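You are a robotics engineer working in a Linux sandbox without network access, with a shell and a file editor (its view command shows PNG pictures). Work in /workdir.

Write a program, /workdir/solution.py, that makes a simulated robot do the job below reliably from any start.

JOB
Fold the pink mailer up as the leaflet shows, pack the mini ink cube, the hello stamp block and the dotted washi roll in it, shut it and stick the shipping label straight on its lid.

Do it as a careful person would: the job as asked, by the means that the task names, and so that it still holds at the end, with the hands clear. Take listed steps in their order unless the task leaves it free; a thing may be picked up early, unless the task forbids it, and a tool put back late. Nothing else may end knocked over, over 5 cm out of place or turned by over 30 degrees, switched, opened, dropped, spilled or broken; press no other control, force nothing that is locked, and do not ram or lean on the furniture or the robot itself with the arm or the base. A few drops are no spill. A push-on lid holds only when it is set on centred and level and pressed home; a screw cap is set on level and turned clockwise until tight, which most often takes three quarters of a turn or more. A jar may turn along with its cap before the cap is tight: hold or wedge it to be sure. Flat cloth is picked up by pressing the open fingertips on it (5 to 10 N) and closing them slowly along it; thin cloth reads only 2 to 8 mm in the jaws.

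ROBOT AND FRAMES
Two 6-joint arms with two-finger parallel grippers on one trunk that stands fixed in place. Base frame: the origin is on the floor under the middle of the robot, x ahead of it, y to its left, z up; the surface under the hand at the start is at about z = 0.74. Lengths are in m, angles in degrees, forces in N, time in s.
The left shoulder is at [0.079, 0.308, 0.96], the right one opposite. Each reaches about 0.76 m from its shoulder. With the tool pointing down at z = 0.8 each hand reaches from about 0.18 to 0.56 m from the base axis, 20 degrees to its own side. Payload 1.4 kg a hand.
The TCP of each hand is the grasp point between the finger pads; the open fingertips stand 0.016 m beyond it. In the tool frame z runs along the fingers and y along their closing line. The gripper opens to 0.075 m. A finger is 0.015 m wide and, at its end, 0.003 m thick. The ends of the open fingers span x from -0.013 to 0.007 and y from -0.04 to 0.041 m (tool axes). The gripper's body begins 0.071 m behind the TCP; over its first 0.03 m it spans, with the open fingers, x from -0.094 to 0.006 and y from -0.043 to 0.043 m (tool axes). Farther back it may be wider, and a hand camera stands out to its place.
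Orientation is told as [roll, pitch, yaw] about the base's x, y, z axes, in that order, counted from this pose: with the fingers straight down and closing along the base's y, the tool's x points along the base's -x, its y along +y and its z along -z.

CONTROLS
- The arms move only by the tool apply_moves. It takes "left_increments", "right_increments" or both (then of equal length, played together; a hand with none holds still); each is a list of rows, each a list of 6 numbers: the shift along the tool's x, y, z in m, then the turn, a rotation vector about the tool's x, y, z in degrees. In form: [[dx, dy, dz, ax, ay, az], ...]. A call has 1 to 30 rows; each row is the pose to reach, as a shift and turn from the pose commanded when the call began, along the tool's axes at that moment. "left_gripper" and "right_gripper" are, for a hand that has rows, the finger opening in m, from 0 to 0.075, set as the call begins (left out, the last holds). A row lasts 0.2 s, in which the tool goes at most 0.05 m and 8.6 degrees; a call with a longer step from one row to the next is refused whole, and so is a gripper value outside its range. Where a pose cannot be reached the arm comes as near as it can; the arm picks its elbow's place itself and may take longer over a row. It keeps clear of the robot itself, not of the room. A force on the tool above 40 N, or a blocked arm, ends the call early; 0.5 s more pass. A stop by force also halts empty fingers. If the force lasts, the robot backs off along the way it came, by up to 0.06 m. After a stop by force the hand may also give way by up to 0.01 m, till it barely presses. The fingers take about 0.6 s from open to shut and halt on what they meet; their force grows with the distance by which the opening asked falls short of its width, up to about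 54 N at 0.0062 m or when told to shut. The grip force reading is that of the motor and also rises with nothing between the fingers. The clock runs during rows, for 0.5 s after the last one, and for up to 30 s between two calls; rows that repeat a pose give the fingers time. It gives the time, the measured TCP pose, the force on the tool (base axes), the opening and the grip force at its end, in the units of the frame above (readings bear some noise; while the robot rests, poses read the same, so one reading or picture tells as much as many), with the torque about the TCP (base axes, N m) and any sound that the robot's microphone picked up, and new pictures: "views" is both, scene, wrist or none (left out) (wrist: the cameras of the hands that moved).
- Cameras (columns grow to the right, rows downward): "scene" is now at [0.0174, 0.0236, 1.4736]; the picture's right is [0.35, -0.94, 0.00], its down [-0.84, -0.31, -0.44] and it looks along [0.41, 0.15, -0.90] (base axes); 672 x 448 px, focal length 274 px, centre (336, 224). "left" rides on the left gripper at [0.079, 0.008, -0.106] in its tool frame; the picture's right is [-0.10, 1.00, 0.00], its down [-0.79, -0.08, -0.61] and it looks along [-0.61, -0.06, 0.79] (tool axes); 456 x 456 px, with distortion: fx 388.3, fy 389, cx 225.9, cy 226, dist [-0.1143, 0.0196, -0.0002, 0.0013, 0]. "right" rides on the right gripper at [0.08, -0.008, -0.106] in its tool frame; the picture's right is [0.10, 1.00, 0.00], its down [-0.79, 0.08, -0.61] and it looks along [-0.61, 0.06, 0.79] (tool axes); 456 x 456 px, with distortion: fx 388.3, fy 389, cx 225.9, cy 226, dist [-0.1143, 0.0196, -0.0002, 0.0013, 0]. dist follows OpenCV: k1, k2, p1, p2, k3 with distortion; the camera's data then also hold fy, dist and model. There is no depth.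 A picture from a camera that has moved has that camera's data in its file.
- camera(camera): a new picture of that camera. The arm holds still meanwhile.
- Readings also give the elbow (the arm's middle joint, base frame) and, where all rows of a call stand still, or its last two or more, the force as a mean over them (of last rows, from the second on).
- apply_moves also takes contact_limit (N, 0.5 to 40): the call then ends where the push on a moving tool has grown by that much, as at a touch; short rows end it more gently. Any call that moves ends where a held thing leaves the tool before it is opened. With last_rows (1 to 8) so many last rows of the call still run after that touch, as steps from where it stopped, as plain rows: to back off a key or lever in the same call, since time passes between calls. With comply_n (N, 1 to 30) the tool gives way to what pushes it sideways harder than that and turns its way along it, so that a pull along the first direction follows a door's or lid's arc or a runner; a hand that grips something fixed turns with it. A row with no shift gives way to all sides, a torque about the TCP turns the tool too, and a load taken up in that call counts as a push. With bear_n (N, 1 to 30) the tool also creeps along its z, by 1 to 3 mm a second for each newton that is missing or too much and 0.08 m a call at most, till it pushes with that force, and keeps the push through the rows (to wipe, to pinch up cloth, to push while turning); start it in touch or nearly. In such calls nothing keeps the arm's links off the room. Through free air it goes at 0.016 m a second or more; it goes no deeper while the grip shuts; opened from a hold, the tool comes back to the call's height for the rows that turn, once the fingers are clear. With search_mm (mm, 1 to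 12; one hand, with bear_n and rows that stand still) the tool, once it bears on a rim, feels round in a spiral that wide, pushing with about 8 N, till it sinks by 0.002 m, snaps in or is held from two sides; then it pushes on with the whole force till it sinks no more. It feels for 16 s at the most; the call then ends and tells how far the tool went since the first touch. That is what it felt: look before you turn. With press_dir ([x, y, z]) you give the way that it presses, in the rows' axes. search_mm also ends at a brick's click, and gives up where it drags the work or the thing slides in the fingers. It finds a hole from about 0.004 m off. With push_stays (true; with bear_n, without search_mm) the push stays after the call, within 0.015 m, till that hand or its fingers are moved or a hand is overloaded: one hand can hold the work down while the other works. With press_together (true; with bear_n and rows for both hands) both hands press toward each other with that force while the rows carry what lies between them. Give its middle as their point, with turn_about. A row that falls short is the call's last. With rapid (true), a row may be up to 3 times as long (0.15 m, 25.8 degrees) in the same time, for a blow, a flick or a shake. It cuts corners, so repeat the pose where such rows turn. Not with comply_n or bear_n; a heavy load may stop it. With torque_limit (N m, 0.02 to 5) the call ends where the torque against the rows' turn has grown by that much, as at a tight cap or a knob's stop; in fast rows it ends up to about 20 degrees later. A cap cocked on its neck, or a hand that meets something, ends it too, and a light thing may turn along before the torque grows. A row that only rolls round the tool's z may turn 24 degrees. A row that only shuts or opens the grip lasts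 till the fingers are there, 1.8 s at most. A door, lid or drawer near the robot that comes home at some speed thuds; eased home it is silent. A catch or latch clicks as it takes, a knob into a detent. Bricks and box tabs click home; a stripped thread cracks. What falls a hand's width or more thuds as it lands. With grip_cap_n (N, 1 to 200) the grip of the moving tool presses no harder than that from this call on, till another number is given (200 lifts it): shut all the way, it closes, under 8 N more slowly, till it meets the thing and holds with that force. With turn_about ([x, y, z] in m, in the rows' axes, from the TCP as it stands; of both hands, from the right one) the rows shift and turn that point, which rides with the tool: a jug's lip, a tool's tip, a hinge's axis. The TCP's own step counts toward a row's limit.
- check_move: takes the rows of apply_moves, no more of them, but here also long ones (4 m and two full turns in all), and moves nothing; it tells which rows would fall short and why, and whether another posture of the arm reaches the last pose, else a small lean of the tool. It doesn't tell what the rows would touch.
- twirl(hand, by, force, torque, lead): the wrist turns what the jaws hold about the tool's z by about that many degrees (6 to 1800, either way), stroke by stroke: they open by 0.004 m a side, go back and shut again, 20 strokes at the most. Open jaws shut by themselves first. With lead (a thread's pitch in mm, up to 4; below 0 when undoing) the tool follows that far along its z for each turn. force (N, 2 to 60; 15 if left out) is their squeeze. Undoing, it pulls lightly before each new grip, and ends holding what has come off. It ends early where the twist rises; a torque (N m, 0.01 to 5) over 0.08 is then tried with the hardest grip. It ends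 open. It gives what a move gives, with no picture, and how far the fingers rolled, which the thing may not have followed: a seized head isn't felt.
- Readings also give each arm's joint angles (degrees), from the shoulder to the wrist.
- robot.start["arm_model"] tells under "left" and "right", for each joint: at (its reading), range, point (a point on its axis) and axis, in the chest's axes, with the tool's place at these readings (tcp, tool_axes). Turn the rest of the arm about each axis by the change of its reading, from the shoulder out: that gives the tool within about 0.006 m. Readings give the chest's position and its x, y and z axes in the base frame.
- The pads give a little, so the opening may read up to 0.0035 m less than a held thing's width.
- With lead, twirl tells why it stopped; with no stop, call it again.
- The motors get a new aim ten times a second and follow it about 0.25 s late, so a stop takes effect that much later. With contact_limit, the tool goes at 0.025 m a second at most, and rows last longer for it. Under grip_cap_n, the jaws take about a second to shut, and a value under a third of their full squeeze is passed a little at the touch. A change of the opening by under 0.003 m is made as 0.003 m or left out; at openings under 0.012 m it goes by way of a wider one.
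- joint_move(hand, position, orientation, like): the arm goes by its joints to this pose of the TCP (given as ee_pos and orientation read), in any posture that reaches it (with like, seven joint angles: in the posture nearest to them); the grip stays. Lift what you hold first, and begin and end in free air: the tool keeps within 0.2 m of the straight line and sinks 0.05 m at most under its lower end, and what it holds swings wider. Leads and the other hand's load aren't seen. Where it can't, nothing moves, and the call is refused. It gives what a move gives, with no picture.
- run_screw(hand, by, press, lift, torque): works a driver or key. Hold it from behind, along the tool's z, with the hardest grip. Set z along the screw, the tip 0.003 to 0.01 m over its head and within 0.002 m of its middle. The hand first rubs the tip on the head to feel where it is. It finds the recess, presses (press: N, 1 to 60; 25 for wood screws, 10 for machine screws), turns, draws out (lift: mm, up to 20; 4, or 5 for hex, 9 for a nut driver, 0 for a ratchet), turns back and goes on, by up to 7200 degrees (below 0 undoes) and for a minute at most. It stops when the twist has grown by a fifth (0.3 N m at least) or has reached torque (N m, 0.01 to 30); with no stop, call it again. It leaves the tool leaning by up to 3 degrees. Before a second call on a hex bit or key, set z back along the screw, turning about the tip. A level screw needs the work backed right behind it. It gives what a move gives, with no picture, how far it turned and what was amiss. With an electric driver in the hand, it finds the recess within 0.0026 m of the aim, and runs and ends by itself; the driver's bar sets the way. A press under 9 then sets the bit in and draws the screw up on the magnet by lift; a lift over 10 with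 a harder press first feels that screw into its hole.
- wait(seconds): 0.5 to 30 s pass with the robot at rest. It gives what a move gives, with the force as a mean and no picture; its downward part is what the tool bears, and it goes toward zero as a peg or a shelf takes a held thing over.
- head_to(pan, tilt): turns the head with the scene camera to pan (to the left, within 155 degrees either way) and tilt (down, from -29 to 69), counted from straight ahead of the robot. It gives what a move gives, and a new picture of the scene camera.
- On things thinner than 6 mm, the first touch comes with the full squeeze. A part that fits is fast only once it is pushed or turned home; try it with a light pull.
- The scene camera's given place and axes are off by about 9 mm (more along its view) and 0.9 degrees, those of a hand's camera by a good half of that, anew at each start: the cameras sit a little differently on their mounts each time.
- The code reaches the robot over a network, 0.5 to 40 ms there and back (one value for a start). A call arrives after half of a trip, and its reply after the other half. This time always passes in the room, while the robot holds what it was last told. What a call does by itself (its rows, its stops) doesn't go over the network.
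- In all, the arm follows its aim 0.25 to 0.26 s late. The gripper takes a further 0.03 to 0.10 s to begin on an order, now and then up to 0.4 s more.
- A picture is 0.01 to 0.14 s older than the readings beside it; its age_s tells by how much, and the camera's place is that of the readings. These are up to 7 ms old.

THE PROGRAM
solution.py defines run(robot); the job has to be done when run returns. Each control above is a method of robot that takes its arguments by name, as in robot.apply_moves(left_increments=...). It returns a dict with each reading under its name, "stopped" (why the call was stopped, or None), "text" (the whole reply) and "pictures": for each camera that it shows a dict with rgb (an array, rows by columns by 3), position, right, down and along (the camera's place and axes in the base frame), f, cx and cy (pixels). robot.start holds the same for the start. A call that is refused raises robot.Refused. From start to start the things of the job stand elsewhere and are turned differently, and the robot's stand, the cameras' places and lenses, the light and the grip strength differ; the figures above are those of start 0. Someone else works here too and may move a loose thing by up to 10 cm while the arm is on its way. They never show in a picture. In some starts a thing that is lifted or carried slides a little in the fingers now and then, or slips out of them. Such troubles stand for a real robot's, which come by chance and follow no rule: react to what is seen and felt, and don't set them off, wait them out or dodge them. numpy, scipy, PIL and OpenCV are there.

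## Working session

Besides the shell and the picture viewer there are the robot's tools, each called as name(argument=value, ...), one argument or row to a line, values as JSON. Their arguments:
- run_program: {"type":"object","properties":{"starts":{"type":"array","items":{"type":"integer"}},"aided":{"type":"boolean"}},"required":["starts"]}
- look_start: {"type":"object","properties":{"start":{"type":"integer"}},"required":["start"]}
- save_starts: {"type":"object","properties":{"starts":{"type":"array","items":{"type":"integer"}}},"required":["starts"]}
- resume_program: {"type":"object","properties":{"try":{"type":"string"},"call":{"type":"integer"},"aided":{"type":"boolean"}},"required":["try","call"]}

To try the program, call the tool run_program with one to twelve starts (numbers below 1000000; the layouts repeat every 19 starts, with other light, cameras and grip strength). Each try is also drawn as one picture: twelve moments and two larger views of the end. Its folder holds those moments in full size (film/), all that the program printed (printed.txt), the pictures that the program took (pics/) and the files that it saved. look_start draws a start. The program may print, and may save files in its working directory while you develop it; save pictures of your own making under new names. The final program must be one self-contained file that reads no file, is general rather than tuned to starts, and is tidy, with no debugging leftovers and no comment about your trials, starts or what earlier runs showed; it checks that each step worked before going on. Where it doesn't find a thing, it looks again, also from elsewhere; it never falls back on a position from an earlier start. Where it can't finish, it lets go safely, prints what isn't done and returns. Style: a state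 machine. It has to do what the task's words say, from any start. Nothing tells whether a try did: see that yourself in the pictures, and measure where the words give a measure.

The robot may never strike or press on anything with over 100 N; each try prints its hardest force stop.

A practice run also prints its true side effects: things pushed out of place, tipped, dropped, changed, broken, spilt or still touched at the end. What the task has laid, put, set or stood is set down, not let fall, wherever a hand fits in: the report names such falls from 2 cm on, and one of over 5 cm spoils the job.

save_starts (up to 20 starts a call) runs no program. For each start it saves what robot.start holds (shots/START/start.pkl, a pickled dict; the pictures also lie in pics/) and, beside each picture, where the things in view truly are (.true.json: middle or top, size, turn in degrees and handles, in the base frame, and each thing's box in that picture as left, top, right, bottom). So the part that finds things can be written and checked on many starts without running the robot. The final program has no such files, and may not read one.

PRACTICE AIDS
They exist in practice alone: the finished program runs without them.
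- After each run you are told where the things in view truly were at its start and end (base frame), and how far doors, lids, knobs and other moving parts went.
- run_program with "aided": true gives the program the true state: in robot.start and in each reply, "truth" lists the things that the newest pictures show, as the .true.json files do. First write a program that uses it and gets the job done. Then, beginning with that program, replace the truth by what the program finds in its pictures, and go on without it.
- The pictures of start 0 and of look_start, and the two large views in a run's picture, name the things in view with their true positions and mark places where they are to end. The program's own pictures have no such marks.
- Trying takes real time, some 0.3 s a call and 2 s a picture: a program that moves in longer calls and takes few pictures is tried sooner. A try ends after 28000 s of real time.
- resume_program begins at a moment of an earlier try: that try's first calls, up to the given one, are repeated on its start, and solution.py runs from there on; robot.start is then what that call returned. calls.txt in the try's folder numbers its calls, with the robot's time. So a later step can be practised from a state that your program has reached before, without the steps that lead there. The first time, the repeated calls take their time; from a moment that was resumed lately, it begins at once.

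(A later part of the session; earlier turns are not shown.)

```bash
cd /workdir && cat src/50_motion.py src/60_job.py dev/harness.py dev/build.py dev/last dev/mont.py
```

```text
# ---------------------------------------------------------------------------------------------
# Moving the arms

JOINT_DRAG = vec(0.28, 0.68, 0.54, 0.36, 0.48, 0.38)  # degrees by which friction holds a joint back
JOINT_SPRING = vec(80, 80, 80, 10, 10, 10)  # N m per radian
ROW_TIME = 0.2


def in_steps(paths, shift, twist):
    """Splits the legs of equally long paths alike, so that no step is longer than given."""
    steps = {hand: [] for hand in paths}
    for leg in range(len(next(iter(paths.values()))) - 1):
        spans = np.array([apart(poses[leg], poses[leg + 1]) for poses in paths.values()])
        count = max(1, int(np.ceil((spans / (shift, twist)).max() - 0.05)))
        for hand, poses in paths.items():
            steps[hand] += [blend(poses[leg], poses[leg + 1], (k + 1) / count) for k in range(count)]
    return steps


class Arm:
    """What one arm has been told."""

    def __init__(self, hand, reply):
        self.goal = read_joints(reply, hand)
        self.command = read_pose(reply, hand)
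        self.heading = np.zeros(6)
        self.trim = np.zeros(6)
        self.push = np.zeros(3)
        self.in_step = False


class Body:
    """Moves the fingertips along true paths, allowing for the arms' errors, friction and give."""

    def __init__(self, robot, tracker):
        self.robot, self.tracker, self.reply = robot, tracker, robot.start
        self.arms = {hand: Arm(hand, self.reply) for hand in HANDS}
        self.sounds = []

    # -- readings

    def note(self, reply):
        self.reply = reply
        self.sounds += [str(value) for key, value in reply.items() if "sound" in key or "heard" in key]

    def chain(self, hand, q):
        return true_chain(hand, q, self.tracker.errors(hand), self.arms[hand].heading[0])

    def pose(self, hand):
        """Where the hand is."""
        return self.chain(hand, read_joints(self.reply, hand)).pose

    def goal(self, hand):
        """Where the hand was last sent."""
        return true_chain(hand, self.arms[hand].goal, self.tracker.errors(hand)).pose

    def gap(self, hand):
        return 1000 * self.reply[hand + "_finger_gap"]

    def view(self, name):
        picture = self.robot.camera(camera=name)["pictures"][name]
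        view = View(name, picture, {hand: read_joints(self.reply, hand) for hand in HANDS},
                    {hand: self.arms[hand].heading[0] for hand in HANDS}, {hand: self.gap(hand) for hand in HANDS})
        self.tracker.aim(view)
        return view

    def joints_for(self, hand, pose):
        """The joint readings at which the hand truly has a pose, and their room to the limits."""
        asked, errors = pose, self.tracker.errors(hand)
        for _ in range(3):
            q, room = solve_arm(hand, asked)
            asked = Chain(hand, q).pose @ inverse(true_chain(hand, q, errors).pose) @ pose
        return solve_arm(hand, asked)

    # -- commands

    def command_for(self, hand, q, push):
        """The pose to ask for, so that the joints come to q and the fingertips exert push."""
        arm = self.arms[hand]
        heading = np.clip(arm.heading + (q - arm.goal) / 0.06, -1, 1)
        arm.trim *= (1 - np.abs(heading - arm.heading) / 2) * np.exp(-np.abs(q - arm.goal) / 3)
        arm.goal, arm.heading, arm.push = q, heading, push
        give = np.degrees(Chain(hand, q).levers(Chain(hand, q).pose[:3, 3]) @ push / 1000 / JOINT_SPRING)
        lead = JOINT_DRAG * heading + arm.trim + give
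        lead[0] += JOINT_PLAY[0] * heading[0]
        return Chain(hand, q + lead).pose

    def send(self, commands, grips=None, **options):
        """Plays lists of commanded poses, one a row. Card that slides in the fingers only interrupts them."""
        to_tcp = frame(-TIP_BEYOND_TCP * EZ)
        slips = 0
        while len(next(iter(commands.values()))):
            commands = in_steps({hand: [self.arms[hand].command] + poses for hand, poses in commands.items()}, 46, 8)
            arguments = dict(options)
            for hand, poses in commands.items():
                back = inverse(self.arms[hand].command @ to_tcp)
                steps = [back @ pose @ to_tcp for pose in poses[:30]]
                arguments[hand + "_increments"] = [[*(step[:3, 3] / 1000).tolist(), *rotvec_of(step[:3, :3]).tolist()]
                                                   for step in steps]
                if hand in (grips or {}):
                    arguments[hand + "_gripper"] = float(np.clip(grips[hand], 0, OPEN)) / 1000
            try:
                self.note(self.robot.apply_moves(**arguments))
                problem = self.reply["stopped"] or next((key for key in self.reply if "out of reach" in key), None)
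            except self.robot.Refused as refusal:
                problem = str(refusal)
            if problem and "left the tool" in problem and slips < 6:
                slips += 1
                done = int(re.search(r"row (\d+)", problem + " row 1").group(1)) - 1
                for hand, arm in self.arms.items():
                    commands.setdefault(hand, [arm.command] * len(poses))
                    arm.command = read_pose(self.reply, hand)
            elif problem:
                for hand in HANDS if self.reply["stopped"] else commands:
                    self.arms[hand] = Arm(hand, self.reply)
                raise Trouble(f"a move was cut short ({problem})")
            else:
                done = 30
                for hand, poses in commands.items():
                    self.arms[hand].command = poses[:30][-1]
            commands = {hand: poses[done:] for hand, poses in commands.items()}

    def play(self, joint_paths, pushes=None, grips=None, **options):
        """Plays joint paths together; a hand's push changes evenly to its new value."""
        count = max(len(path) for path in joint_paths.values())
        commands = {}
        for hand, path in joint_paths.items():
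            path = list(path) + [path[-1]] * (count - len(path))
            push = np.asarray((pushes or {}).get(hand, np.zeros(3)), float)
            if push.ndim == 1:
                old = self.arms[hand].push
                push = [old + (push - old) * min(1.0, (k + 1) / min(count, 2)) for k in range(count)]
            commands[hand] = [self.command_for(hand, q, push[min(k, len(push) - 1)]) for k, q in enumerate(path)]
        self.send(commands, grips, **options)

    def follow(self, paths, speed=60.0, pushes=None, grips=None, **options):
        """Leads the hands straight through their lists of poses, in step with each other."""
        legs = max(len(path) for path in paths.values())
        stops = {hand: [self.goal(hand)] + list(path) + [path[-1]] * (legs - len(path)) for hand, path in paths.items()}
        joint_paths = {hand: [] for hand in paths}
        for hand, poses in in_steps(stops, speed * ROW_TIME, min(6.0, speed / 8)).items():
            for pose in poses:
                q, room = self.joints_for(hand, pose)
                if room < 1:
                    raise Trouble(f"the {hand} hand cannot reach {pose[:3, 3].round()}")
                joint_paths[hand].append(q)
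        self.play(joint_paths, pushes, grips, **options)

    def move(self, hand, *poses, speed=60.0, push=(0, 0, 0), gap=None, **options):
        self.follow({hand: poses}, speed, {hand: push}, None if gap is None else {hand: gap}, **options)

    def grip(self, hand, gap, **options):
        """Sets the fingers' opening and waits for them."""
        self.send({hand: [self.arms[hand].command] * 2}, {hand: gap}, **options)

    def settle(self, *hands, within=0.7, tries=3):
        """Trims the command until the free hands are where they were sent."""
        for _ in range(tries):
            astray = [hand for hand in hands if apart(self.pose(hand), self.goal(hand))[0] > within]
            for hand in astray:
                arm = self.arms[hand]
                miss = arm.goal - read_joints(self.reply, hand)
                miss[0] += JOINT_PLAY[0] * arm.heading[0]
                turned_back = (miss * arm.heading < 0) & (np.abs(miss) > 0.08)
                arm.trim = np.where(turned_back, 0, arm.trim + miss)
                arm.heading = np.where(turned_back, np.sign(miss), arm.heading)
            if astray:
                self.play({hand: [self.arms[hand].goal] for hand in astray})

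    def get_in_step(self, hand):
        """Makes the commanded pose known again by naming it outright. Needs free air."""
        pose = read_pose(self.reply, hand)
        position = (place(pose, -TIP_BEYOND_TCP * EZ) + MAT_HEIGHT * EZ) / 1000
        try:
            self.note(self.robot.joint_move(hand=hand, position=position.tolist(), like=self.reply[hand + "_joint angles"],
                                            orientation=list(self.reply[hand + "_orientation"])))
        except self.robot.Refused:
            return
        self.arms[hand] = Arm(hand, self.reply)
        self.arms[hand].command, self.arms[hand].in_step = pose, True

    def swing(self, targets, grips=None, speed=130.0):
        """Takes free hands to poses by turning their joints evenly."""
        ends, count = {}, 1
        for hand, pose in targets.items():
            if not self.arms[hand].in_step:
                self.get_in_step(hand)
            ends[hand], room = self.joints_for(hand, pose)
            if room < 1:
                raise Trouble(f"the {hand} hand cannot reach {pose[:3, 3].round()}")
            poses = [Chain(hand, q).pose for q in np.linspace(self.arms[hand].goal, ends[hand], 9)]
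            spans = np.array([apart(a, b) for a, b in zip(poses, poses[1:])])
            count = max(count, int(np.ceil(8 * (spans / (speed * ROW_TIME, 6.5)).max())))
        shares = np.r_[np.arange(1, count), count - 0.4, count - 0.1, count] / count
        self.play({hand: self.arms[hand].goal + np.outer(shares, q - self.arms[hand].goal) for hand, q in ends.items()},
                  grips=grips)


def stance(tip, camera_side, lean=0.0, towards=0.0):
    """A hand pose: fingers down, camera to one compass side, the wrist then leant towards another."""
    rotation = turn(lean * vec(-sin(towards), cos(towards), 0)) @ turn((camera_side + 180) * EZ) @ DOWN
    return frame(tip, rotation)


PARKED = {hand: stance((290, 400 * SIDE[hand], 190), 180) for hand in HANDS}


class Job:
    def __init__(self, robot):
        self.robot, self.tracker = robot, Tracker()
        self.body = Body(robot, self.tracker)

    def look(self, *names, **options):
        views = [self.body.view(name) for name in names]
        self.tracker.update(views, **options)
        return views

    def calibrate(self):
        for hand, s in SIDE.items():
            views = []
            for x, y, z, side, lean, towards in ((-20, 110, 110, 180, 0, 0), (10, 70, 60, 100, 10, 90), (20, 110, 50, 60, 30, 130),
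                                                 (-30, 60, 40, 150, 30, 130), (-50, 110, 45, 200, 35, 90), (0, 120, 45, 235, 5, 90),
                                                 (-50, 100, 30, 170, 0, 0)):
                self.body.swing({hand: self.tracker.box @ stance((x, s * y, z), s * side, lean, s * towards)})
                views.append(self.body.view(hand))
                if len(views) == 3:
                    self.tracker.fit_fingertips(views[0], find_fingertips(views))
                    self.tracker.update(views, (40, 25, 12, 7, 4, 3))
            self.tracker.update(views[3:])
            self.body.swing({hand: PARKED[hand]})



# ================= practice harness (not part of the final program) =================
import pickle, base64, zlib, time, traceback, copy, sys
np.set_printoptions(precision=1, suppress=True, linewidth=200)
SHORT={'front wall':'front','back wall':'back','lid':'lid','tuck flap':'flap'}
for _s in HANDS: SHORT.update({_s+' outer wall':_s+' outer',_s+' wall top':_s+' top',_s+' inner wall':_s+' inner',_s+' front ear':_s+' front ear',_s+' back ear':_s+' back ear',_s+' lid wing':_s+' wing'})
def abbr(n): return n if ' ' not in n else ''.join(w[0] for w in n.split())
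LOGF=[]
def log(*a):
    if not LOGF: LOGF.append(open('log.txt','w'))
    print(*a,file=LOGF[0],flush=True)
def plain(o):
    if isinstance(o,dict): return {k:plain(v) for k,v in o.items()}
    if isinstance(o,(list,tuple)): return type(o)(plain(v) for v in o)
    if type(o).__name__ in globals() and hasattr(o,'__dict__'): return {'__cls__':type(o).__name__,**{k:plain(v) for k,v in o.__dict__.items() if k not in('robot','edges','reply','views') and not(k=='tracker' and isinstance(o,Body))}}
    return o
def unplain(o):
    if isinstance(o,dict):
        d={k:unplain(v) for k,v in o.items() if k!='__cls__'}
        if '__cls__' not in o: return d
        x=object.__new__(globals()[o['__cls__']]); x.__dict__.update(d); return x
    if isinstance(o,(list,tuple)): return type(o)(unplain(v) for v in o)
    return o
class Spy:
    def __init__(s,robot,n=0): s._r=robot; s.n=n; s.start=robot.start; s.Refused=robot.Refused; s.truth=robot.start.get('truth'); s.t=0
    def __getattr__(s,name):
        def call(**kw):
            s.n+=1; o=getattr(s._r,name)(**kw); s.truth=o.get('truth'); s.t=o.get('time',s.t)
            odd={k:v for k,v in o.items() if not any(w in k for w in('left_','right_','joints allow','chest','head pan','text','time','pictures','truth','taken')) and v}
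            if odd: log('  call',s.n,name,odd)
            return o
        return call
G={}
def truth_now():
    T={t['name']:t for t in G['spy'].truth or []}
    S={SHORT[n[12:]]:t for n,t in T.items() if n[12:] in SHORT}; A={n:t['now'] for n,t in S.items()}; m=T.get('pink mailer')
    if m and not m['tilt']:
        Bi=inverse(frame(vec(*m['centre'])*1e3,turn((m['yaw']+90)*EZ)))
        for n,t in S.items():
            par=PANELS[n].parent
            if par not in A and par!='floor' and PANELS[par].parent=='floor':
                p=place(Bi,vec(*t['pivot'])*1e3)-PANELS[par].pivot*(1,1,0); A[par]=round(atan2(p[2],p@unit(PANELS[par].pivot*(1,1,0))))
    return T,A
def overlay(tr,view,edges=None):
    im=view.rgb[...,::-1].copy(); k=1
    if view.name=='scene':
        k=3; c=view.project(tr.box[:3,3]+[30,0,20]).astype(int); o=np.clip(c-76,0,[672-152,448-152]); im=cv2.resize(im[o[1]:o[1]+152,o[0]:o[0]+152],None,fx=3,fy=3,interpolation=cv2.INTER_CUBIC)
    else: o=np.zeros(2)
    f=lambda p:tuple(np.round(((p-o+.5)*k-.5)*8).astype(int).clip(-30000,30000).tolist())
    poses=tr.panels(); eye=view.pose[:3,3]; hid=tr.robot_mask(view)
    for n,P in poses.items():
        pts=place(P,np.c_[RIMS[n][:,:2],np.full(len(RIMS[n]),CARD/2)]); px=view.project(pts); ok=view.inside(px)&(first_hit(poses,eye,pts,n)>.99)&(sample(hid,px,0)==0)
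        for p in px[ok]: cv2.circle(im,f(p),5,(255,60,0),-1,cv2.LINE_AA,3)
    if edges is not None:
        for p,m in zip(edges.target,edges.miss): cv2.circle(im,f(p),6,(0,255,255) if abs(m)<1.5 else (0,0,255),-1,cv2.LINE_AA,3)
    return im if view.name=='scene' else im[::-1,::-1].copy()
_update=Tracker.update
def spy_update(self,views,*a,**k):
    pre=copy.deepcopy(plain(self)); r=_update(self,views,*a,**k)
    if 'spy' not in G: return r
    n=G['spy'].n; T,A=truth_now(); sd=np.sqrt(np.diag(self.cover))
    pickle.dump(dict(tr=pre,post=plain(self),views=plain(views),a=a,k=k,truth=G['spy'].truth),open(f'u{n:04d}.pkl','wb'))
    for e in self.edges: cv2.imwrite(f'o{n:04d}{e.view.name[0]}.jpg',overlay(self,e.view,e),[1,88])
    m=T.get('pink mailer')
    log(f'[{n}] look',''.join(v.name[0] for v in views),'box',self.state[BOX_AT+np.array([0,1,5])],tb(m),'agr %.2f/%d'%self.agreement(),
        ' '.join(f"{abbr(c)}={v:.0f}"+(f"~{s:.0f}" if s>1.5 else '')+(f"({A[c]:.0f})" if c in A else '') for (c,v),s in zip(self.angles.items(),sd[CREASE_AT:]) if abs(v)>.5 or abs(A.get(c,0))>.5))
    return r
Tracker.update=spy_update
def checkpoint(job,name):
    n=G['spy'].n; pickle.dump((n,plain(job)),open(f'c{n:04d}.pkl','wb')); log(f'== checkpoint {n} {name} t={G["spy"].t}')
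def restore(robot):
    if RESUME is None: G['spy']=Spy(robot); return Job(G['spy'])
    n,d=pickle.loads(zlib.decompress(base64.b85decode(RESUME))); G['spy']=Spy(robot,n); old=unplain(d)
    if 'left_ee_pos' not in robot.start: G['spy'].start=G['spy'].wait(seconds=.5)
    job=Job(G['spy']); job.tracker.__dict__.update(old.tracker.__dict__); job.body.__dict__.update(old.body.__dict__)
    job.__dict__.update({k:v for k,v in old.__dict__.items() if k not in('tracker','body')})
    return job
def st(job,tag='',hands=HANDS):
    b=job.body; B=inverse(job.tracker.box); T,A=truth_now(); m=T.get('pink mailer')
    log(f'[{G["spy"].n}] {tag}',' '.join(f"{h[0]}{(B@b.pose(h))[:3,3]} e{B[:3,:3]@(b.pose(h)-b.goal(h))[:3,3]} g{b.gap(h):.1f}" for h in hands),tb(m),' '.join(f'{abbr(c)}:{A[c]:.0f}' for c in CREASES if abs(A.get(c,0))>.5))
def sync(j,*names):
    j.body.view('scene')
    for n,a in truth_now()[1].items(): j.tracker.expect(n,a,1)
    m=truth_now()[0].get('pink mailer')
    if m: j.tracker.put_box(m['centre'][0]*1000,m['centre'][1]*1000,m['yaw']+90,.5,.5)
    return j.look(*names)
def ang(n): return truth_now()[1].get(n,np.nan)
def tb(m): return '' if not m else 'T%.0f,%.0f,%.0f'%(m['centre'][0]*1e3,m['centre'][1]*1e3,wrap(m['yaw']+90))+(' z%.0f t%s'%(m['centre'][2]*1e3-750,m['tilt']) if m['tilt'] or m['centre'][2]>.7505 else '')
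def run(robot):
    try: main(robot)
    except Exception as e: log(traceback.format_exc()[-600:])
#!/usr/bin/env python3
"""build.py EXPERIMENT.py [checkpoint.pkl] -> solution.py with harness;  build.py final -> clean solution.py"""
import sys,glob,base64,zlib
src=''.join(open(f).read() for f in sorted(glob.glob('/workdir/src/*.py')))
if sys.argv[1]!='final':
    src+=open('/workdir/dev/harness.py').read()
    open('/workdir/dev/lib.py','w').write(src)
    if sys.argv[1]=='lib': sys.exit()
    src+='\nRESUME=%r\n'%(base64.b85encode(zlib.compress(open(sys.argv[2],'rb').read())) if len(sys.argv)>2 else None)+open(sys.argv[1]).read()
compile(src,'solution.py','exec'); open('/workdir/solution.py','w').write(src.rstrip()+'\n')
#!/bin/bash
ls -d /workdir/runs/* | sort | tail -1
#!/usr/bin/env python3
# usage: mont.py cols scale file[:x0,y0,x1,y1] ...   (wrist pictures are turned upright)
import sys,cv2,numpy as np,os
cols=int(sys.argv[1]); sc=float(sys.argv[2]); ims=[]
for a in sys.argv[3:]:
    f,_,c=a.partition(':'); im=cv2.imread(f)
    if f.endswith('_left.png') or f.endswith('_right.png'): im=im[::-1,::-1]
    if c: x0,y0,x1,y1=map(int,c.split(',')); im=im[y0:y1,x0:x1]
    im=cv2.resize(im,None,fx=sc,fy=sc,interpolation=cv2.INTER_CUBIC if sc>1 else cv2.INTER_AREA)
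    cv2.putText(im,os.path.basename(f)[:-4],(2,12),0,.45,(0,255,255),1); ims.append(im)
H=max(i.shape[0] for i in ims); W=max(i.shape[1] for i in ims)
rows=-(-len(ims)//cols); g=np.zeros((rows*H,cols*W,3),np.uint8)
for k,i in enumerate(ims): g[k//cols*H:k//cols*H+i.shape[0],k%cols*W:k%cols*W+i.shape[1]]=i
cv2.imwrite('/workdir/tmp/m.png',g); print(g.shape)
```

```bash
cd /workdir && cat dev/plan.py dev/e1.py dev/e_front.py dev/e_ear.py dev/e2.py tmp/p1.py
```

```text
import sys; sys.path.insert(0,'/workdir/dev')
from lib import *
from scipy.optimize import nnls
def dist(A,B):
    c=A.mean(0); M=np.vstack([np.c_[(A-c).T,-(B-c).T],np.r_[np.ones(len(A)),np.zeros(len(B))]*3e3,np.r_[np.zeros(len(A)),np.ones(len(B))]*3e3])
    return nnls(M,np.array([0,0,0,3e3,3e3]),maxiter=500)[1]
def mindist(As,Bs,cap=60):
    best=(cap,-1,-1)
    ca=[(a.min(0),a.max(0)) for a in As]; cb=[(b.min(0),b.max(0)) for b in Bs]
    for i,a in enumerate(As):
        for k,b in enumerate(Bs):
            if norm(np.maximum(0,np.maximum(ca[i][0]-cb[k][1],cb[k][0]-ca[i][1])))<best[0]:
                d=dist(a,b)
                if d<best[0]-1e-3 or (d<.01): best=(d+.011*(d<.01),i,k)
    return best
def slabs(box,angles):
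    return {n:place(P,np.array([(x,y,z) for x,y in PANELS[n].outline for z in(0,CARD)])) for n,P in folded(box,angles).items()}
def A(**k):
    full={abbr(n):n for n in CREASES}; out={}
    for n,v in k.items():
        for m in ([n] if n in full else ['l'+n,'r'+n]): out[full[m]]=v
    return out
def boxat(x,y,yaw): return frame((x,y,0),turn(yaw*EZ))
def lumps_of(box,poses,gaps={}):
    L={};R={}
    for h,p in poses.items():
        q,room=solve_arm(h,box@p); L[h]=arm_lumps(h,Chain(h,q),gaps.get(h,0)); R[h]=(q,room)
    return L,R
def check(tag,box,poses,angles={},gaps={},near=4):
    L,R=lumps_of(box,poses,gaps); S=slabs(box,angles); s=tag
    for h in L:
        s+=f' | {h[0]} room {R[h][1]:.0f}'+(f' q{R[h][0].round()}' if R[h][1]<5 else '')
        z=min(l[:,2].min() for l in L[h][2:]); d=mindist(L[h][:-2],[block(*BASE_PLATE)])[0]
        s+=(f' low {z:.0f}' if z<8 else '')+(f' plate {d:.0f}' if d<20 else '')
        for n,p in S.items():
            d,i,_=mindist(L[h],[p],near)
            if i>=0: s+=f' {abbr(n)}:{d:.0f}#{i}'
    if len(L)==2:
        d,i,k=mindist(*L.values()); s+=f' | hh {d:.0f}'+(f'#{i},{k}' if i>=0 else '')
    print(s)
def draw(box,poses,angles={},gaps={},views=((90,-90),(0,180),(0,90)),size=300,span=500,tag=''):
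    L,R=lumps_of(box,poses,gaps); items=[(p,(190,170,240)) for p in slabs(box,angles).values()]+[(block(*BASE_PLATE),(90,90,90))]
    for h in L: items+=[(l,(200,120,40) if h=='left' else (40,150,40)) for l in L[h][:-2]]
    ims=[]; Bi=inverse(box)
    for el,az in views:
        if el==90: az=180
        eye=vec(cos(el)*cos(az),cos(el)*sin(az),sin(el)); right=vec(-sin(az),cos(az),0); up=cross(eye,right)
        im=np.full((size,size,3),255,np.uint8)
        for p,c in sorted(items,key=lambda t:place(Bi,t[0]).mean(0)@eye):
            q=place(Bi,p)-(20,0,120*(el<90)); px=(np.c_[q@right,-q@up]*size/span+size/2).astype(np.int32); H=cv2.convexHull(px)
            o=im.copy(); cv2.fillConvexPoly(o,H,c); im=cv2.addWeighted(o,.35,im,.65,0); cv2.polylines(im,[H],True,tuple(int(v*.6) for v in c),1)
        cv2.putText(im,tag,(2,12),0,.45,(0,0,0),1); ims.append(im)
    return np.vstack(ims)
def show(ims): cv2.imwrite('/workdir/tmp/m.png',np.hstack(ims))
def run(robot):
    j=restore(robot); b=j.body; tr=j.tracker
    m=truth_now()[0]['pink mailer']; tr.put_box(m['centre'][0]*1000,m['centre'][1]*1000,m['yaw']+90,1,1)
    b.swing(PARKED); b.note(j.robot.head_to(pan=0,tilt=64)); j.look('scene',reaches=(30,20,9,4))
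    j.calibrate(); j.look('scene'); checkpoint(j,'calibrated'); B=tr.box
    b.swing({'right':B@stance((0,-40,40),-150,15,-90),'left':B@stance((-72,140,40),180,30,90)},grips={'left':0,'right':0}); st(j,'swung')
    b.follow({'right':[B@stance((0,-40,10),-150,15,-90)],'left':[B@stance((-72,140,10),180,30,90)]},speed=40); st(j,'down')
    b.settle(*HANDS); st(j,'settled')
    for f in (0,3,6,12,6):
        b.move('right',B@stance((0,-40,2),-150,15,-90),speed=20,push=(0,0,-f)); st(j,f'push{f}',['right']); log(b.reply['right_wrist_force'])
    for z in (4,2,0,-2):
        b.move('left',B@stance((-72,140,z),180,30,90),speed=20); st(j,f'z{z}',['left']); log(b.reply['left_wrist_force'])
    b.move('left',B@stance((-72,131,1),180,30,90),speed=20,push=(0,0,-1)); st(j,'slide',['left'])
    b.move('left',B@stance((-72,124,1),180,30,90),speed=20,push=(0,-2,-1)); st(j,'slide',['left']); j.look('left')
    def arc(a,r): return B@stance((-72,80+r*cos(a),1+r*sin(a)),180,30,90)
    for a,r in((10,44),(25,42),(45,36),(70,32),(95,32)):
        b.move('left',arc(a,r),speed=25,push=(0,-2*(a<30),0)); st(j,f'arc{a}',['left'])
    tr.expect('left front ear',95,20); j.look('left','scene')
    b.move('left',arc(20,45)); st(j,'released',['left']); tr.expect('left front ear',truth_now()[1].get('left front ear',60),20); j.look('left','scene','right')
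    b.note(j.robot.wait(seconds=10)); st(j,'10s',['left'])
def main(robot):
    j=restore(robot); b=j.body; tr=j.tracker; B=tr.box
    H=lambda z:B@stance((25,-15,z),-180,52,-90)
    def P(a,r,dz=0): return B@stance((-51.5-r*cos(a)-1.8,25+np.interp(a,(70,90),(0,17)),r*sin(a)+dz),90,np.interp(a,(50,110),(0,25)),90)
    def F(a,n,t=2.2): return vec(n*cos(a)+t*sin(a),-n*cos(a)/8,t*cos(a)-n*sin(a))
    def arc(*ar,**k): b.move('left',*[P(a,r) for a,r in ar],push=[F(a,0) for a,r in ar],**k)
    b.swing({'right':H(30),'left':P(0,62,30)},grips={'left':0,'right':0})
    b.move('right',H(4),speed=40); b.move('right',H(2),push=(0,0,-16)); j.look('left','scene')
    def Q(a,r=52,dz=-1): 
        p=P(a,r-1.8*(g>0),dz); return about(p[:3,3],-L*EY)@p@frame((0,g/2,0))
    def seat(N):
        b.move('left',Q(0,58,3),Q(0,57,0),speed=50); b.move('left',Q(0,54,-.5),speed=20,push=(.5,0,-1)); b.move('left',Q(0),push=(N,-N/8,-1))
    g,L=0,0
    for a in(5,7,9,12):
        seat(4); b.move('left',Q(a),speed=20,push=(4,-.5,0)); top=ang('front'); b.move('left',*[Q(a)]*5,Q(a,56),push=[(f,0,0) for f in(3,2,1.3,.6,0,0)]); log('prelift',a,top,ang('front'))
    for N,g,L in((6,0,0),(7,0,-5),(6,50,3),(8,75,2)):
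        b.move('left',Q(0,62,30),gap=g)
        seat(4); b.move('left',Q(7),speed=20,push=(4,-.5,0)); b.move('left',*[Q(7)]*5,Q(7,56),push=[(f,0,0) for f in(3,2,1.3,.6,0,0)]); out=f"N{N} g{g} L{L} pre {ang('front')}"
        seat(N); out+=f" seated {ang('front')}"
        for a in(7,15,21,24,28,32,36,42,50,60,70):
            b.move('left',Q(a),speed=20,push=F(a/2,np.interp(a,(30,70),(N,4)),0)); p=(inverse(B)@b.pose('left')@frame((0,-g/2,0)))[:3,3]; out+=f" {a}:{ang('front'):.1f}({p[2]:.1f})"
            if a>8 and ang('front')<a/2-4: break
        log(out)
        if ang('front')>30: break
    b.move('left',Q(60,90),P(60,90),gap=0); st(j,'rest',[]); b.move('left',P(20,70),P(3,60),P(3,52)); A=range(10,71,10); b.move('left',*[P(a,48) for a in A],push=[F(a/2,4) for a in A])
    assert ang('front')>30
    arc((80,45),(90,40)); st(j,'90',['left']); b.move('left',P(80,50),P(30,70)); st(j,'off',[])
    b.move('left',P(20,60),P(40,45)); arc((50,42),(60,40),(70,40),(80,40),(90,40)); st(j,'90',['left']); b.note(j.robot.wait(seconds=20)); st(j,'90',['left']);  b.move('left',P(80,50),P(30,70)); st(j,'off',[])
    b.move('left',P(20,60),P(40,45)); arc(*[(a,40) for a in range(50,171,10)]); st(j,'170',['left']); b.move('left',P(180,40,3),push=(0,0,-5)); st(j,'5N',['left']); b.move('left',P(180,40,3),push=(0,0,-10)); st(j,'10N',['left']); sync(j,'left','scene','right')
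    b.move('left',*[P(a,40) for a in range(170,59,-10)]); st(j,'off',[]); sync(j,'left','scene','right'); checkpoint(j,'front')
    b.move('left',P(70,70),P(110,70),P(115,45))
    for a in(75,60,40,20):
        b.move('left',P(90,45),P(a,45)); st(j,f'back{a}',['left']);b.move('left',P(90,45),P(110,45)); st(j,'off',[])
def main(robot):
    j=restore(robot); b=j.body; tr=j.tracker; B=tr.box
    H=lambda z:B@stance((0,-42,z),-90,35,-90)
    def E(a,r=38,z=10): 
        p=place(folded(np.eye(4),{'front':78,'left front ear':a})['left front ear'],(-51.5-z,80+r,-2-4*abs(sin(a))))
        return B@stance(p,90,40,np.interp(a,(0,120),(108,90)))
    b.follow({'right':[shifted(b.goal('right'),50*EZ)],'left':[shifted(b.goal('left'),vec(0,30,50))]})
    b.swing({'right':H(70),'left':shifted(E(-30),60*EZ)},grips={'right':56})
    b.move('right',H(5),speed=40); b.move('right',H(3),push=(0,0,-14)); sync(j,'left','right')
    b.move('left',E(-30)); b.move('left',*[E(a) for a in range(-20,91,10)]); st(j,'ear90',['left'])
    b.move('left',*[E(a) for a in range(100,151,10)],push=(-1,-.6,0)); st(j,'ear150',['left']); b.note(j.robot.wait(seconds=8))
    b.move('left',*[E(a) for a in range(140,49,-10)]); st(j,'off',[]); sync(j,'left','right','scene')
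    P=lambda y,z,l=0:B@stance((-22,y,z),180,l,90)
    b.move('left',shifted(b.goal('left'),vec(0,40,40))); b.swing({'left':P(205,30)}); b.view('scene'); checkpoint(j,'ear')
    b.move('left',P(200,1),speed=50); b.move('left',P(197,-.5),speed=20,push=(0,-.5,-1)); b.move('left',P(196,-.5),push=(0,-4,-1))
    def C(a,r=111): return P(85+r*cos(a),r*sin(a)-.5)
    def F(a,n,t=1): return vec(0,-n*cos(a)-t*sin(a),t*cos(a)-n*sin(a))
    for A in(range(4,33,4),range(36,61,4)):
        b.move('left',*[C(a) for a in A],push=[F(a,4,.5) for a in A]); st(j,'lift',['left'])
    assert ang('left outer')>30
    b.move('left',C(70),C(80,108),C(90,90),push=F(80,0)); st(j,'up',['left']); checkpoint(j,'up')
    g=32
    def T(y,z,g=32): return P(y+g/2,z)
    b.move('left',*[P(82-34*sin(a),56+34*cos(a)) for a in range(10,91,10)],push=[(0,-2.5*cos(a),-2.5*sin(a)) for a in range(10,91,10)]); st(j,'over',['left']); sync(j,'left','right')
    b.move('left',T(50,56),push=(0,0,-3),gap=g,speed=100); st(j,'open',['left'])
    for z in(45,35,25,15):
        b.move('left',T(53,z),push=(0,0,-3),speed=30); st(j,f'z{z}',['left'])
    sync(j,'left','right','scene')
    for g in(24,16,10,5):
        b.move('left',T(85-max(g,10),15,max(g,10)),gap=g); st(j,f'g{g}',['left'])
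    b.move('left',P(80,15),gap=30); st(j,'open',['left']); b.move('left',P(80,80)); st(j,'off',[]); sync(j,'left','right','scene'); checkpoint(j,'side')
def main(robot):
    j=restore(robot); b=j.body; tr=j.tracker; B=tr.box
    for at in ARM_AT.values(): tr.state[at+2]+=1.1
    G0=50
    def P(p,g=G0,l=-2): return B@stance((-22,*p),180,l,90)@frame((0,g/2+1,0))
    U=lambda a:vec(cos(a),sin(a))
    def S(o,t,i,r): return vec(83.2,1.35)+53.1*U(o)+6.9*U(o+t)+r*U(o+t+i)+1.8*U(o+t+i-90)
    def T(o,t,i,r,l):
        a=o+t+i; fl=101-l
        return P(S(o,t,i,r) if a>fl else S(o,t,i,52)-(52-r)*U(fl),l=l)
    def Fm(o,t,i,r,mo,mt):
        p=S(o,t,i,r); a=p-vec(83.2,1.35); c=a-53.1*U(o); return vec(0,*np.linalg.solve([[-a[1],a[0]],[-c[1],c[0]]],[mo,mt]))
    def F(a,n,t=1): return vec(0,*(t*U(a+90)-n*U(a)))
    def seat(N): b.move('left',P((201,4)),P((199,1)),speed=50,gap=G0); b.move('left',P((196,.5)),speed=20,push=(0,-.5,-1)); b.move('left',P((195,.5)),push=(0,-N,-1))
    b.view('scene'); W=lambda:[ang('left '+n) for n in('outer','top','inner')]
    def C(a,r=57): return P(vec(138,.3)+r*U(a))
    for k in range(4):
        seat(4); b.move('left',C(13),speed=20,push=(0,-4,0)); t=W(); b.move('left',*[C(13,58)]*5,C(13,64),push=[(0,-f,0) for f in(2,1.3,.8,.4,0,0)]); log('pre',t,W())
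        seat(5)
        for A in(range(5,31,5),range(35,46,5),range(50,76,5)):
            b.move('left',*[C(a) for a in A],push=[F(min(a,42),np.interp(a,(30,60,75),(6,4,2.5)),.5) for a in A]); st(j,'lift',['left'])
            if ang('left inner')<4: break
        else: break
        b.move('left',C(A[-1],75),C(10,75))
    R=31
    b.move('left',P((175,45)),P((202,40))); st(j,'rest',[])
    b.move('left',P((200,12),l=10)); checkpoint(j,'curl')
    for Q in(((0,30,5),(0,38,8),(3,42,10)),((10,48,11),(20,50,11)),((30,50,11),(40,52,11)),((50,54,12),(60,58,12)),((70,62,13),(78,66,13)),((84,72,13),)):
        b.move('left',*[T(*q,R,np.interp(q[0],(40,80),(10,0))) for q in Q],push=[Fm(*q,R if sum(q)>91 else 52,80,65) for q in Q],speed=40); st(j,str(Q[-1]),['left'])
    sync(j,'left','right'); checkpoint(j,'up')
    assert ang('left outer')>60
    for t,i,g in((75,25,50),(80,40,46),(85,52,36),(90,62,28),(90,74,21),(90,84,14),(90,90,9),(90,90,4),(90,90,0)):
        b.move('left',P(S(87,t,i,R),max(g,9)),push=(0,.5,-3 if i<60 else -1),gap=g,speed=60); st(j,f'i{i} g{g}',['left'])
        if i in(52,84): sync(j,'left','right')
    b.move('left',b.goal('left'),gap=30); st(j,'open',['left']); b.move('left',shifted(b.goal('left'),60*EZ)); st(j,'off',[]); sync(j,'left','right','scene'); checkpoint(j,'side')
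import sys; sys.path.insert(0,'/workdir/dev')
from plan import *
def padpose(p,az,g,lean,tilt):
    # edge outward normal az; camera to az+90
    s=about(vec(*p),tilt*vec(-sin(az),cos(az),0))@stance(p,az+90,lean,az+90)
    y=s[:3,1]; k=-np.sign(y@vec(cos(az),sin(az),0))
    return s@frame((0,k*g/2,0))
for X in(300,320,345):
  B=boxat(X,0,0)
  HA=stance((-28,-58,3),-35,50,-120)
  for lean in(20,35,45):
    check(f'X{X} pad lean{lean}',B,{'left':padpose((192,90,3),19,40,lean,5),'right':HA},gaps={'left':40})
  for a in(20,45,70,90):
    p=(51.5+141*cos(a)+6,90,141*sin(a)-20)
    check(f'X{X} second {a}',B,{'left':stance(p,100,45,90),'right':HA},A(back=a))
  for a in(100,120,135,142):
    p=(51.5+62*cos(a)+4*sin(a),55,62*sin(a)-4*cos(a))
    check(f'X{X} over {a}',B,{'left':stance(p,90,45,np.interp(a,(100,130),(65,90))),'right':HA},A(back=a))
```

View /workdir/start0/pics/000_scene.png

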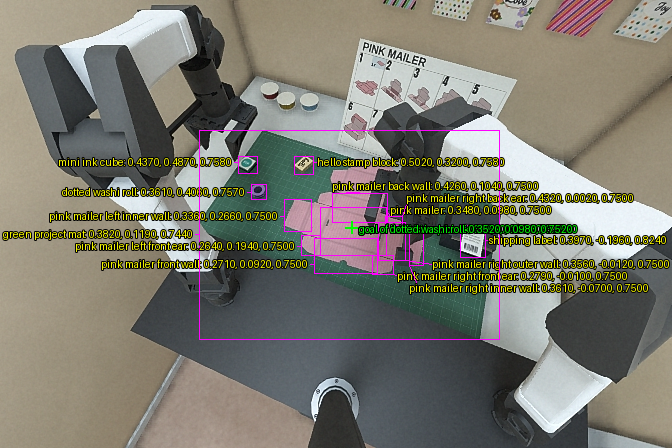

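```bash
cd /workdir && ls runs/032_start1 runs/032_start1/* | head -60; ls tmp shots | head -80; cat runs/029_start1/log.txt | head -60
```

```text
runs/032_start1/c0196.pkl
runs/032_start1/c0206.pkl
runs/032_start1/calls.txt
runs/032_start1/film.png
runs/032_start1/log.txt
runs/032_start1/o0175l.jpg
runs/032_start1/o0175r.jpg
runs/032_start1/o0175s.jpg
runs/032_start1/o0196l.jpg
runs/032_start1/o0196r.jpg
runs/032_start1/o0206l.jpg
runs/032_start1/o0206r.jpg
runs/032_start1/o0206s.jpg
runs/032_start1/printed.txt
runs/032_start1/solution.py
runs/032_start1/u0175.pkl
runs/032_start1/u0196.pkl
runs/032_start1/u0206.pkl

runs/032_start1:
c0196.pkl
c0206.pkl
calls.txt
film
film.png
log.txt
o0175l.jpg
o0175r.jpg
o0175s.jpg
o0196l.jpg
o0196r.jpg
o0206l.jpg
o0206r.jpg
o0206s.jpg
pics
printed.txt
solution.py
u0175.pkl
u0196.pkl
u0206.pkl

runs/032_start1/film:
00_226s.png
01_226s.png
02_234s.png
03_234s.png
04_234s.png
05_247s.png
06_252s.png
07_252s.png
08_258s.png
09_258s.png
10_258s.png
11_258s.png

runs/032_start1/pics:
200_right.json
200_right.png
201_scene.json
201_scene.png
shots:
0
1
10
11
12
13
14
15
16
17
18
2
3
4
5
6
7
8
9

tmp:
all0.png
all1.png
cal.pkl
flat.py
m.png
p1.py
t.py
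t2.py
t3.py
t4.py
tips.py
pre [2.6, 3.9, 3.7] [1, 0.8, 0.9]
[151] lift l[-23.4 215.6  26. ] e[-1.4  2.2 -3.7] g49.3 T354,2,0 front:74 lo:4 lt:10 li:10 rfe:-9
[152] lift l[-23.7 209.9  37.9] e[-1.7  5.6 -3.6] g49.3 T354,2,0 front:74 lo:6 lt:16 li:15 rfe:-9
[153] lift l[-24.  178.8  55.4] e[-2.   0.1 -0.9] g49.7 T354,2,0 front:74 lt:63 li:15 rfe:-9
[154] rest  T354,2,0 front:74 lo:1 lt:28 li:2 rfe:-9
== checkpoint 155 curl t=217.2
[156] (3, 42, 10) l[-23.6 200.2  25.4] e[-1.6  1.8  0.4] g49.7 T354,2,0 front:74 lt:47 li:7 rfe:-9
[157] (20, 50, 11) l[-24.  172.6  49.5] e[-2.   1.3 -2.1] g49.7 T354,2,0 front:74 lo:14 lt:58 li:10 rfe:-9
[158] (40, 52, 11) l[-24.5 145.   65.7] e[-2.5  1.  -2.7] g49.7 T354,2,0 front:74 back:2 lo:33 lt:64 li:11 lfe:90 rfe:-9
[159] (60, 58, 12) l[-24.2 117.2  73.3] e[-2.2  3.4 -2.8] g49.7 T354,2,0 front:74 back:2 lo:52 lt:69 li:11 lfe:90 rfe:-9
[160] (78, 66, 13) l[-24.4  88.2  69.5] e[-2.4  1.4 -1.4] g49.7 T354,2,0 front:74 back:2 lo:74 lt:74 li:11 lfe:90 rfe:-9
[161] (84, 72, 13) l[-24.   79.5  63.3] e[-2.   1.1 -1.3] g49.7 T354,2,0 front:74 back:2 lo:80 lt:79 li:11 lfe:90 rfe:-9
[164] look lr box [353.8   2.1   0. ] T354,2,0 agr 0.36/47 front=74(74) back=1(2) lo=80(80) lt=79(79) li=11(11) lfe=90(90) rfe=-9(-9)
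== checkpoint 164 up t=225.8
[165] i25 g50 l[-24.1  76.4  57.9] e[-1.9  2.4  2.4] g49.7 T354,2,0 front:75 back:2 lo:82 lt:75 li:24 lfe:93 rfe:-9
[166] i40 g46 l[-24.   75.2  49.4] e[-1.8  0.9  5.1] g45.8 T354,2,0 front:75 back:2 lo:84 lt:57 li:57 lfe:93 rfe:-9
[167] i52 g36 l[-24.   73.4  43.3] e[-1.8 -0.8  7.6] g35.7 T354,2,0 front:75 back:2 lo:85 lt:47 li:79 lfe:89 rfe:-9
[170] look lr box [353.5   2.    0.1] T354,2,0 agr 0.52/40 front=75(75) back=-1(0) lo=85(85) lt=47(50) li=79(78) lfe=89(88) rfe=-9(-9)
[171] i62 g28 l[-23.   73.3  33.1] e[-1.3 -3.   3.5] g28.0 T354,2,0 front:75 lo:88 lt:61 li:84 lfe:89 rfe:-9
[172] i74 g21 l[-22.8  75.8  32.6] e[-1.1 -2.7  6.2] g21.3 T354,2,0 front:76 lo:89 lt:58 li:97 lfe:89 rfe:-9
  call 173 apply_moves {'stopped': 'stopped in row 1 (left hand): the held thing left the tool; the commanded pose is now the measured one', 'stopped in row 1 (left hand)': 'the held thing left the tool; the commanded pose is now the measured one'}
^^^^^^^^^^^^^^^^^^^^^^^^^^^^^^^^^^^^^^^^^^^^^^^^^^^^^
  File "solution.py", line 759, in follow
    self.play(joint_paths, pushes, grips, **options)
    ~~~~~~~~~^^^^^^^^^^^^^^^^^^^^^^^^^^^^^^^^^^^^^^^
  File "solution.py", line 746, in play
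    self.send(commands, grips, **options)
    ~~~~~~~~~^^^^^^^^^^^^^^^^^^^^^^^^^^^^
  File "solution.py", line 731, in send
    raise Trouble(f"a move was cut short ({problem}: {self.reply.get(problem, '')})")
<run_path>.Trouble: a move was cut short (stopped in row 1 (left hand): the held thing left the tool; the commanded pose is now the measured one: )
```

```bash
cd /workdir && python dev/mont.py 3 1 runs/032_start1/o0206l.jpg runs/032_start1/o0206r.jpg runs/032_start1/o0206s.jpg runs/032_start1/film/05_247s.png runs/032_start1/film/06_252s.png runs/032_start1/film/11_258s.png; cat runs/032_start1/printed.txt; tail -32 runs/032_start1/solution.py | cut -c1-260
```

```text
(912, 1920, 3)
    job.__dict__.update({k:v for k,v in old.__dict__.items() if k not in('tracker','body')})
    return job
def st(job,tag='',hands=HANDS):
    b=job.body; B=inverse(job.tracker.box); T,A=truth_now(); m=T.get('pink mailer')
    log(f'[{G["spy"].n}] {tag}',' '.join(f"{h[0]}{(B@b.pose(h))[:3,3]} e{B[:3,:3]@(b.pose(h)-b.goal(h))[:3,3]} g{b.gap(h):.1f}" for h in hands),tb(m),' '.join(f'{abbr(c)}:{A[c]:.0f}' for c in CREASES if abs(A.get(c,0))>.5))
def sync(j,*names):
    j.body.view('scene')
    for n,a in truth_now()[1].items(): j.tracker.expect(n,a,1)
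    m=truth_now()[0].get('pink mailer')
    if m: j.tracker.put_box(m['centre'][0]*1000,m['centre'][1]*1000,m['yaw']+90,.5,.5)
    return j.look(*names)
def ang(n): return truth_now()[1].get(n,np.nan)
def tb(m): return '' if not m else 'T%.0f,%.0f,%.0f'%(m['centre'][0]*1e3,m['centre'][1]*1e3,wrap(m['yaw']+90))+(' z%.0f t%s'%(m['centre'][2]*1e3-750,m['tilt']) if m['tilt'] or m['centre'][2]>.7505 else '')
def run(robot):
    try: main(robot)
    except Exception as e: log(traceback.format_exc()[-600:])

RESUME=b'c${Q>cRZGD*uPEo-h0ak+2cBqz4tCFD}-#y-XYnkC?k<1tCX%&$w-+cY1oo7%O3glx}K-^_j#Y|4?bM?>5tp@I*#KzjyskhpKb-`=rX9dlqZ})?BwL;8|37amw~VE@0yoE9DKpW&By&h-k+OZxEaKj|NNLi7!>Rh?4Fmwcs|50AVR{)&HsYCgkOknu(!*F3oa3P8RSkE+}-@o2L)dUaSP7N{d3~zm4E)^`Lozda`OyulJZXBy5^<indb=`;
def main(robot):
    j=restore(robot); b=j.body; tr=j.tracker; B=tr.box
    G0=50; R=31
    H=lambda z:B@stance((-51.5,-35,z),-90,35,-90)
    b.view('scene')
    b.move('right',shifted(b.goal('right'),75*EZ),H(75),H(25)); b.settle('right'); st(j,'over'); b.grip('right',0); b.move('right',H(25),push=(0,0,-8)); st(j,'pinch')
    sync(j,'left','right','scene'); B=tr.box
    def P(p,g=G0,l=-2): return B@stance((-22,*p),180,l,90)@frame((0,g/2+1,0))
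    U=lambda a:vec(cos(a),sin(a))
    def S(o,t,i,r): return vec(83.2,1.35)+53.1*U(o)+6.9*U(o+t)+r*U(o+t+i)+1.8*U(o+t+i-90)
    for t,i,g in((75,25,50),(80,40,46),(85,52,36),(90,62,28),(90,74,21),(90,84,16),(90,90,12),(90,90,9),(90,90,0)):
        b.move('left',P(S(89,t,i,R),max(g,9)),push=(0,.5,-3 if i<60 else -1),gap=g,speed=60); b.grip('left',g); st(j,f'i{i} g{g} F{b.reply["left_grasp_force"]}',['left'])
    sync(j,'left','right'); checkpoint(j,'squeezed'); b.view('scene')
    b.move('left',b.goal('left')); b.move('left',b.goal('left'),gap=30); st(j,'open',['left']); b.move('left',shifted(b.goal('left'),60*EZ)); st(j,'off',[]); b.grip('right',40); b.move('right',H(80)); sync(j,'left','right','scene'); checkpoint(j,'side')
```

View /workdir/tmp/m.png

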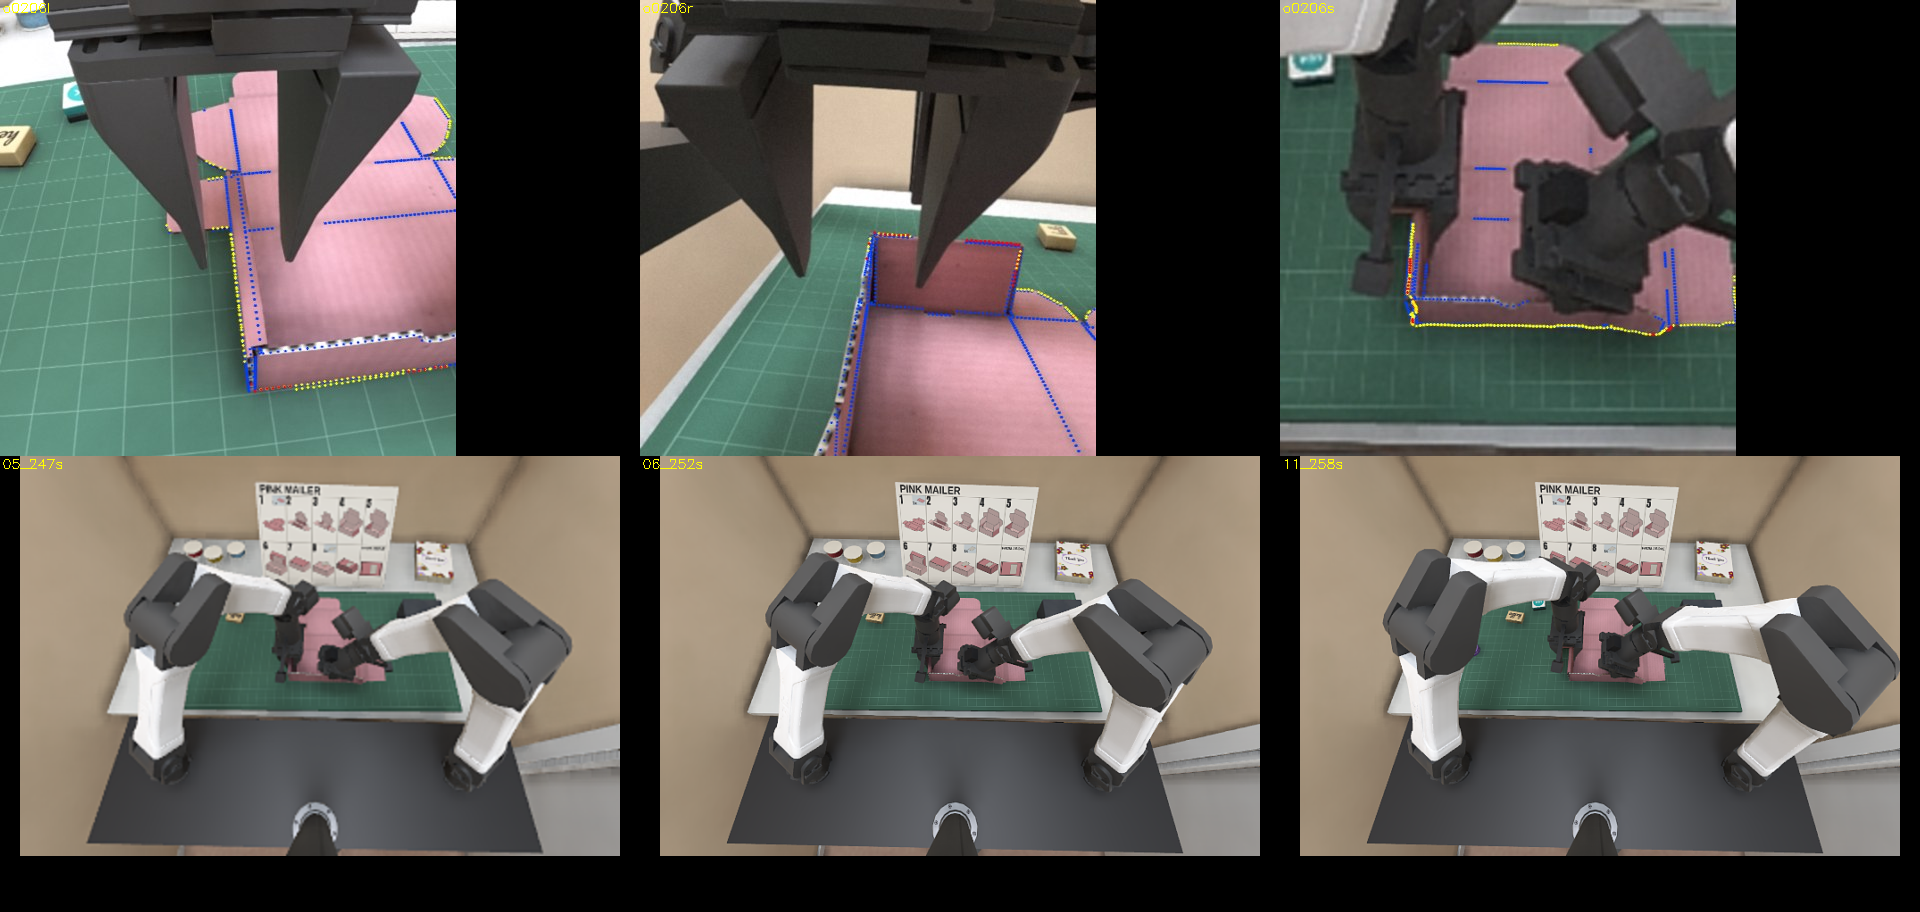

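```bash
cd /workdir && cat > dev/e3.py <<'EOF'
def padpose(p,az,g,lean,tilt,cam=90):
    s=about(vec(*p),tilt*vec(-sin(az),cos(az),0))@stance(p,az+cam,lean,az+cam)
    k=-np.sign(s[:3,1]@vec(cos(az),sin(az),0))
    return s@frame((-6*(lean>0),k*g/2,0))
def main(robot):
    j=restore(robot); b=j.body; tr=j.tracker; B=tr.box
    for at in ARM_AT.values(): tr.state[at+2]+=1.1
    H=lambda z:B@stance((0,-42,z),-90,35,-90)
    def P(a,out=0,dz=0): 
        return B@padpose((51.5+140*cos(a)+out*cos(19),90+out*sin(19),140*sin(a)+dz),19,g,lean,tilt)
    g,lean,tilt=40,35,8
    b.swing({'right':H(40),'left':P(0,8,40)},grips={'left':g,'right':56})
    b.move('right',H(5),speed=40); b.move('right',H(3),push=(0,0,-14)); j.look('left','scene'); checkpoint(j,'held')
    for g,lean,tilt,N,top in((40,35,8,2,9),(40,35,8,3,9),(40,25,8,3,9),(40,45,8,3,9),(40,35,15,3,9),(-4,35,0,3,9),(-4,35,0,4,9),(-4,35,5,5,9),(40,35,8,3,60)):
      try:
        b.move('left',P(0,8,12),gap=max(g,0)); b.move('left',P(0,7,1),speed=40); b.move('left',P(0,3,0),speed=20,push=(-.5,0,-1)); st(j,'down',['left'])
        b.move('left',P(0,0,0),push=(-N*.95,-N*.32,-.7)); st(j,'seat',['left']); out=f'g{g} lean{lean} tilt{tilt} N{N}:'
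        for a in [3,6,9]+list(range(15,top+1,7)):
            b.move('left',P(a),speed=40,push=(-N*.95*cos(a)-sin(a),-N*.32,1*cos(a)-N*sin(a))); out+=f" {a}:{ang('back')}/{ang('lid')}/{ang('left wing')}"
        log(out); st(j,'top',['left'])
        if top<20: b.move('left',P(top,12))
      except Trouble as e: log(e)
    sync(j,'left','right','scene')
EOF
python dev/build.py dev/e3.py runs/007_start1/c0036.pkl
```

```text
(no output)
```

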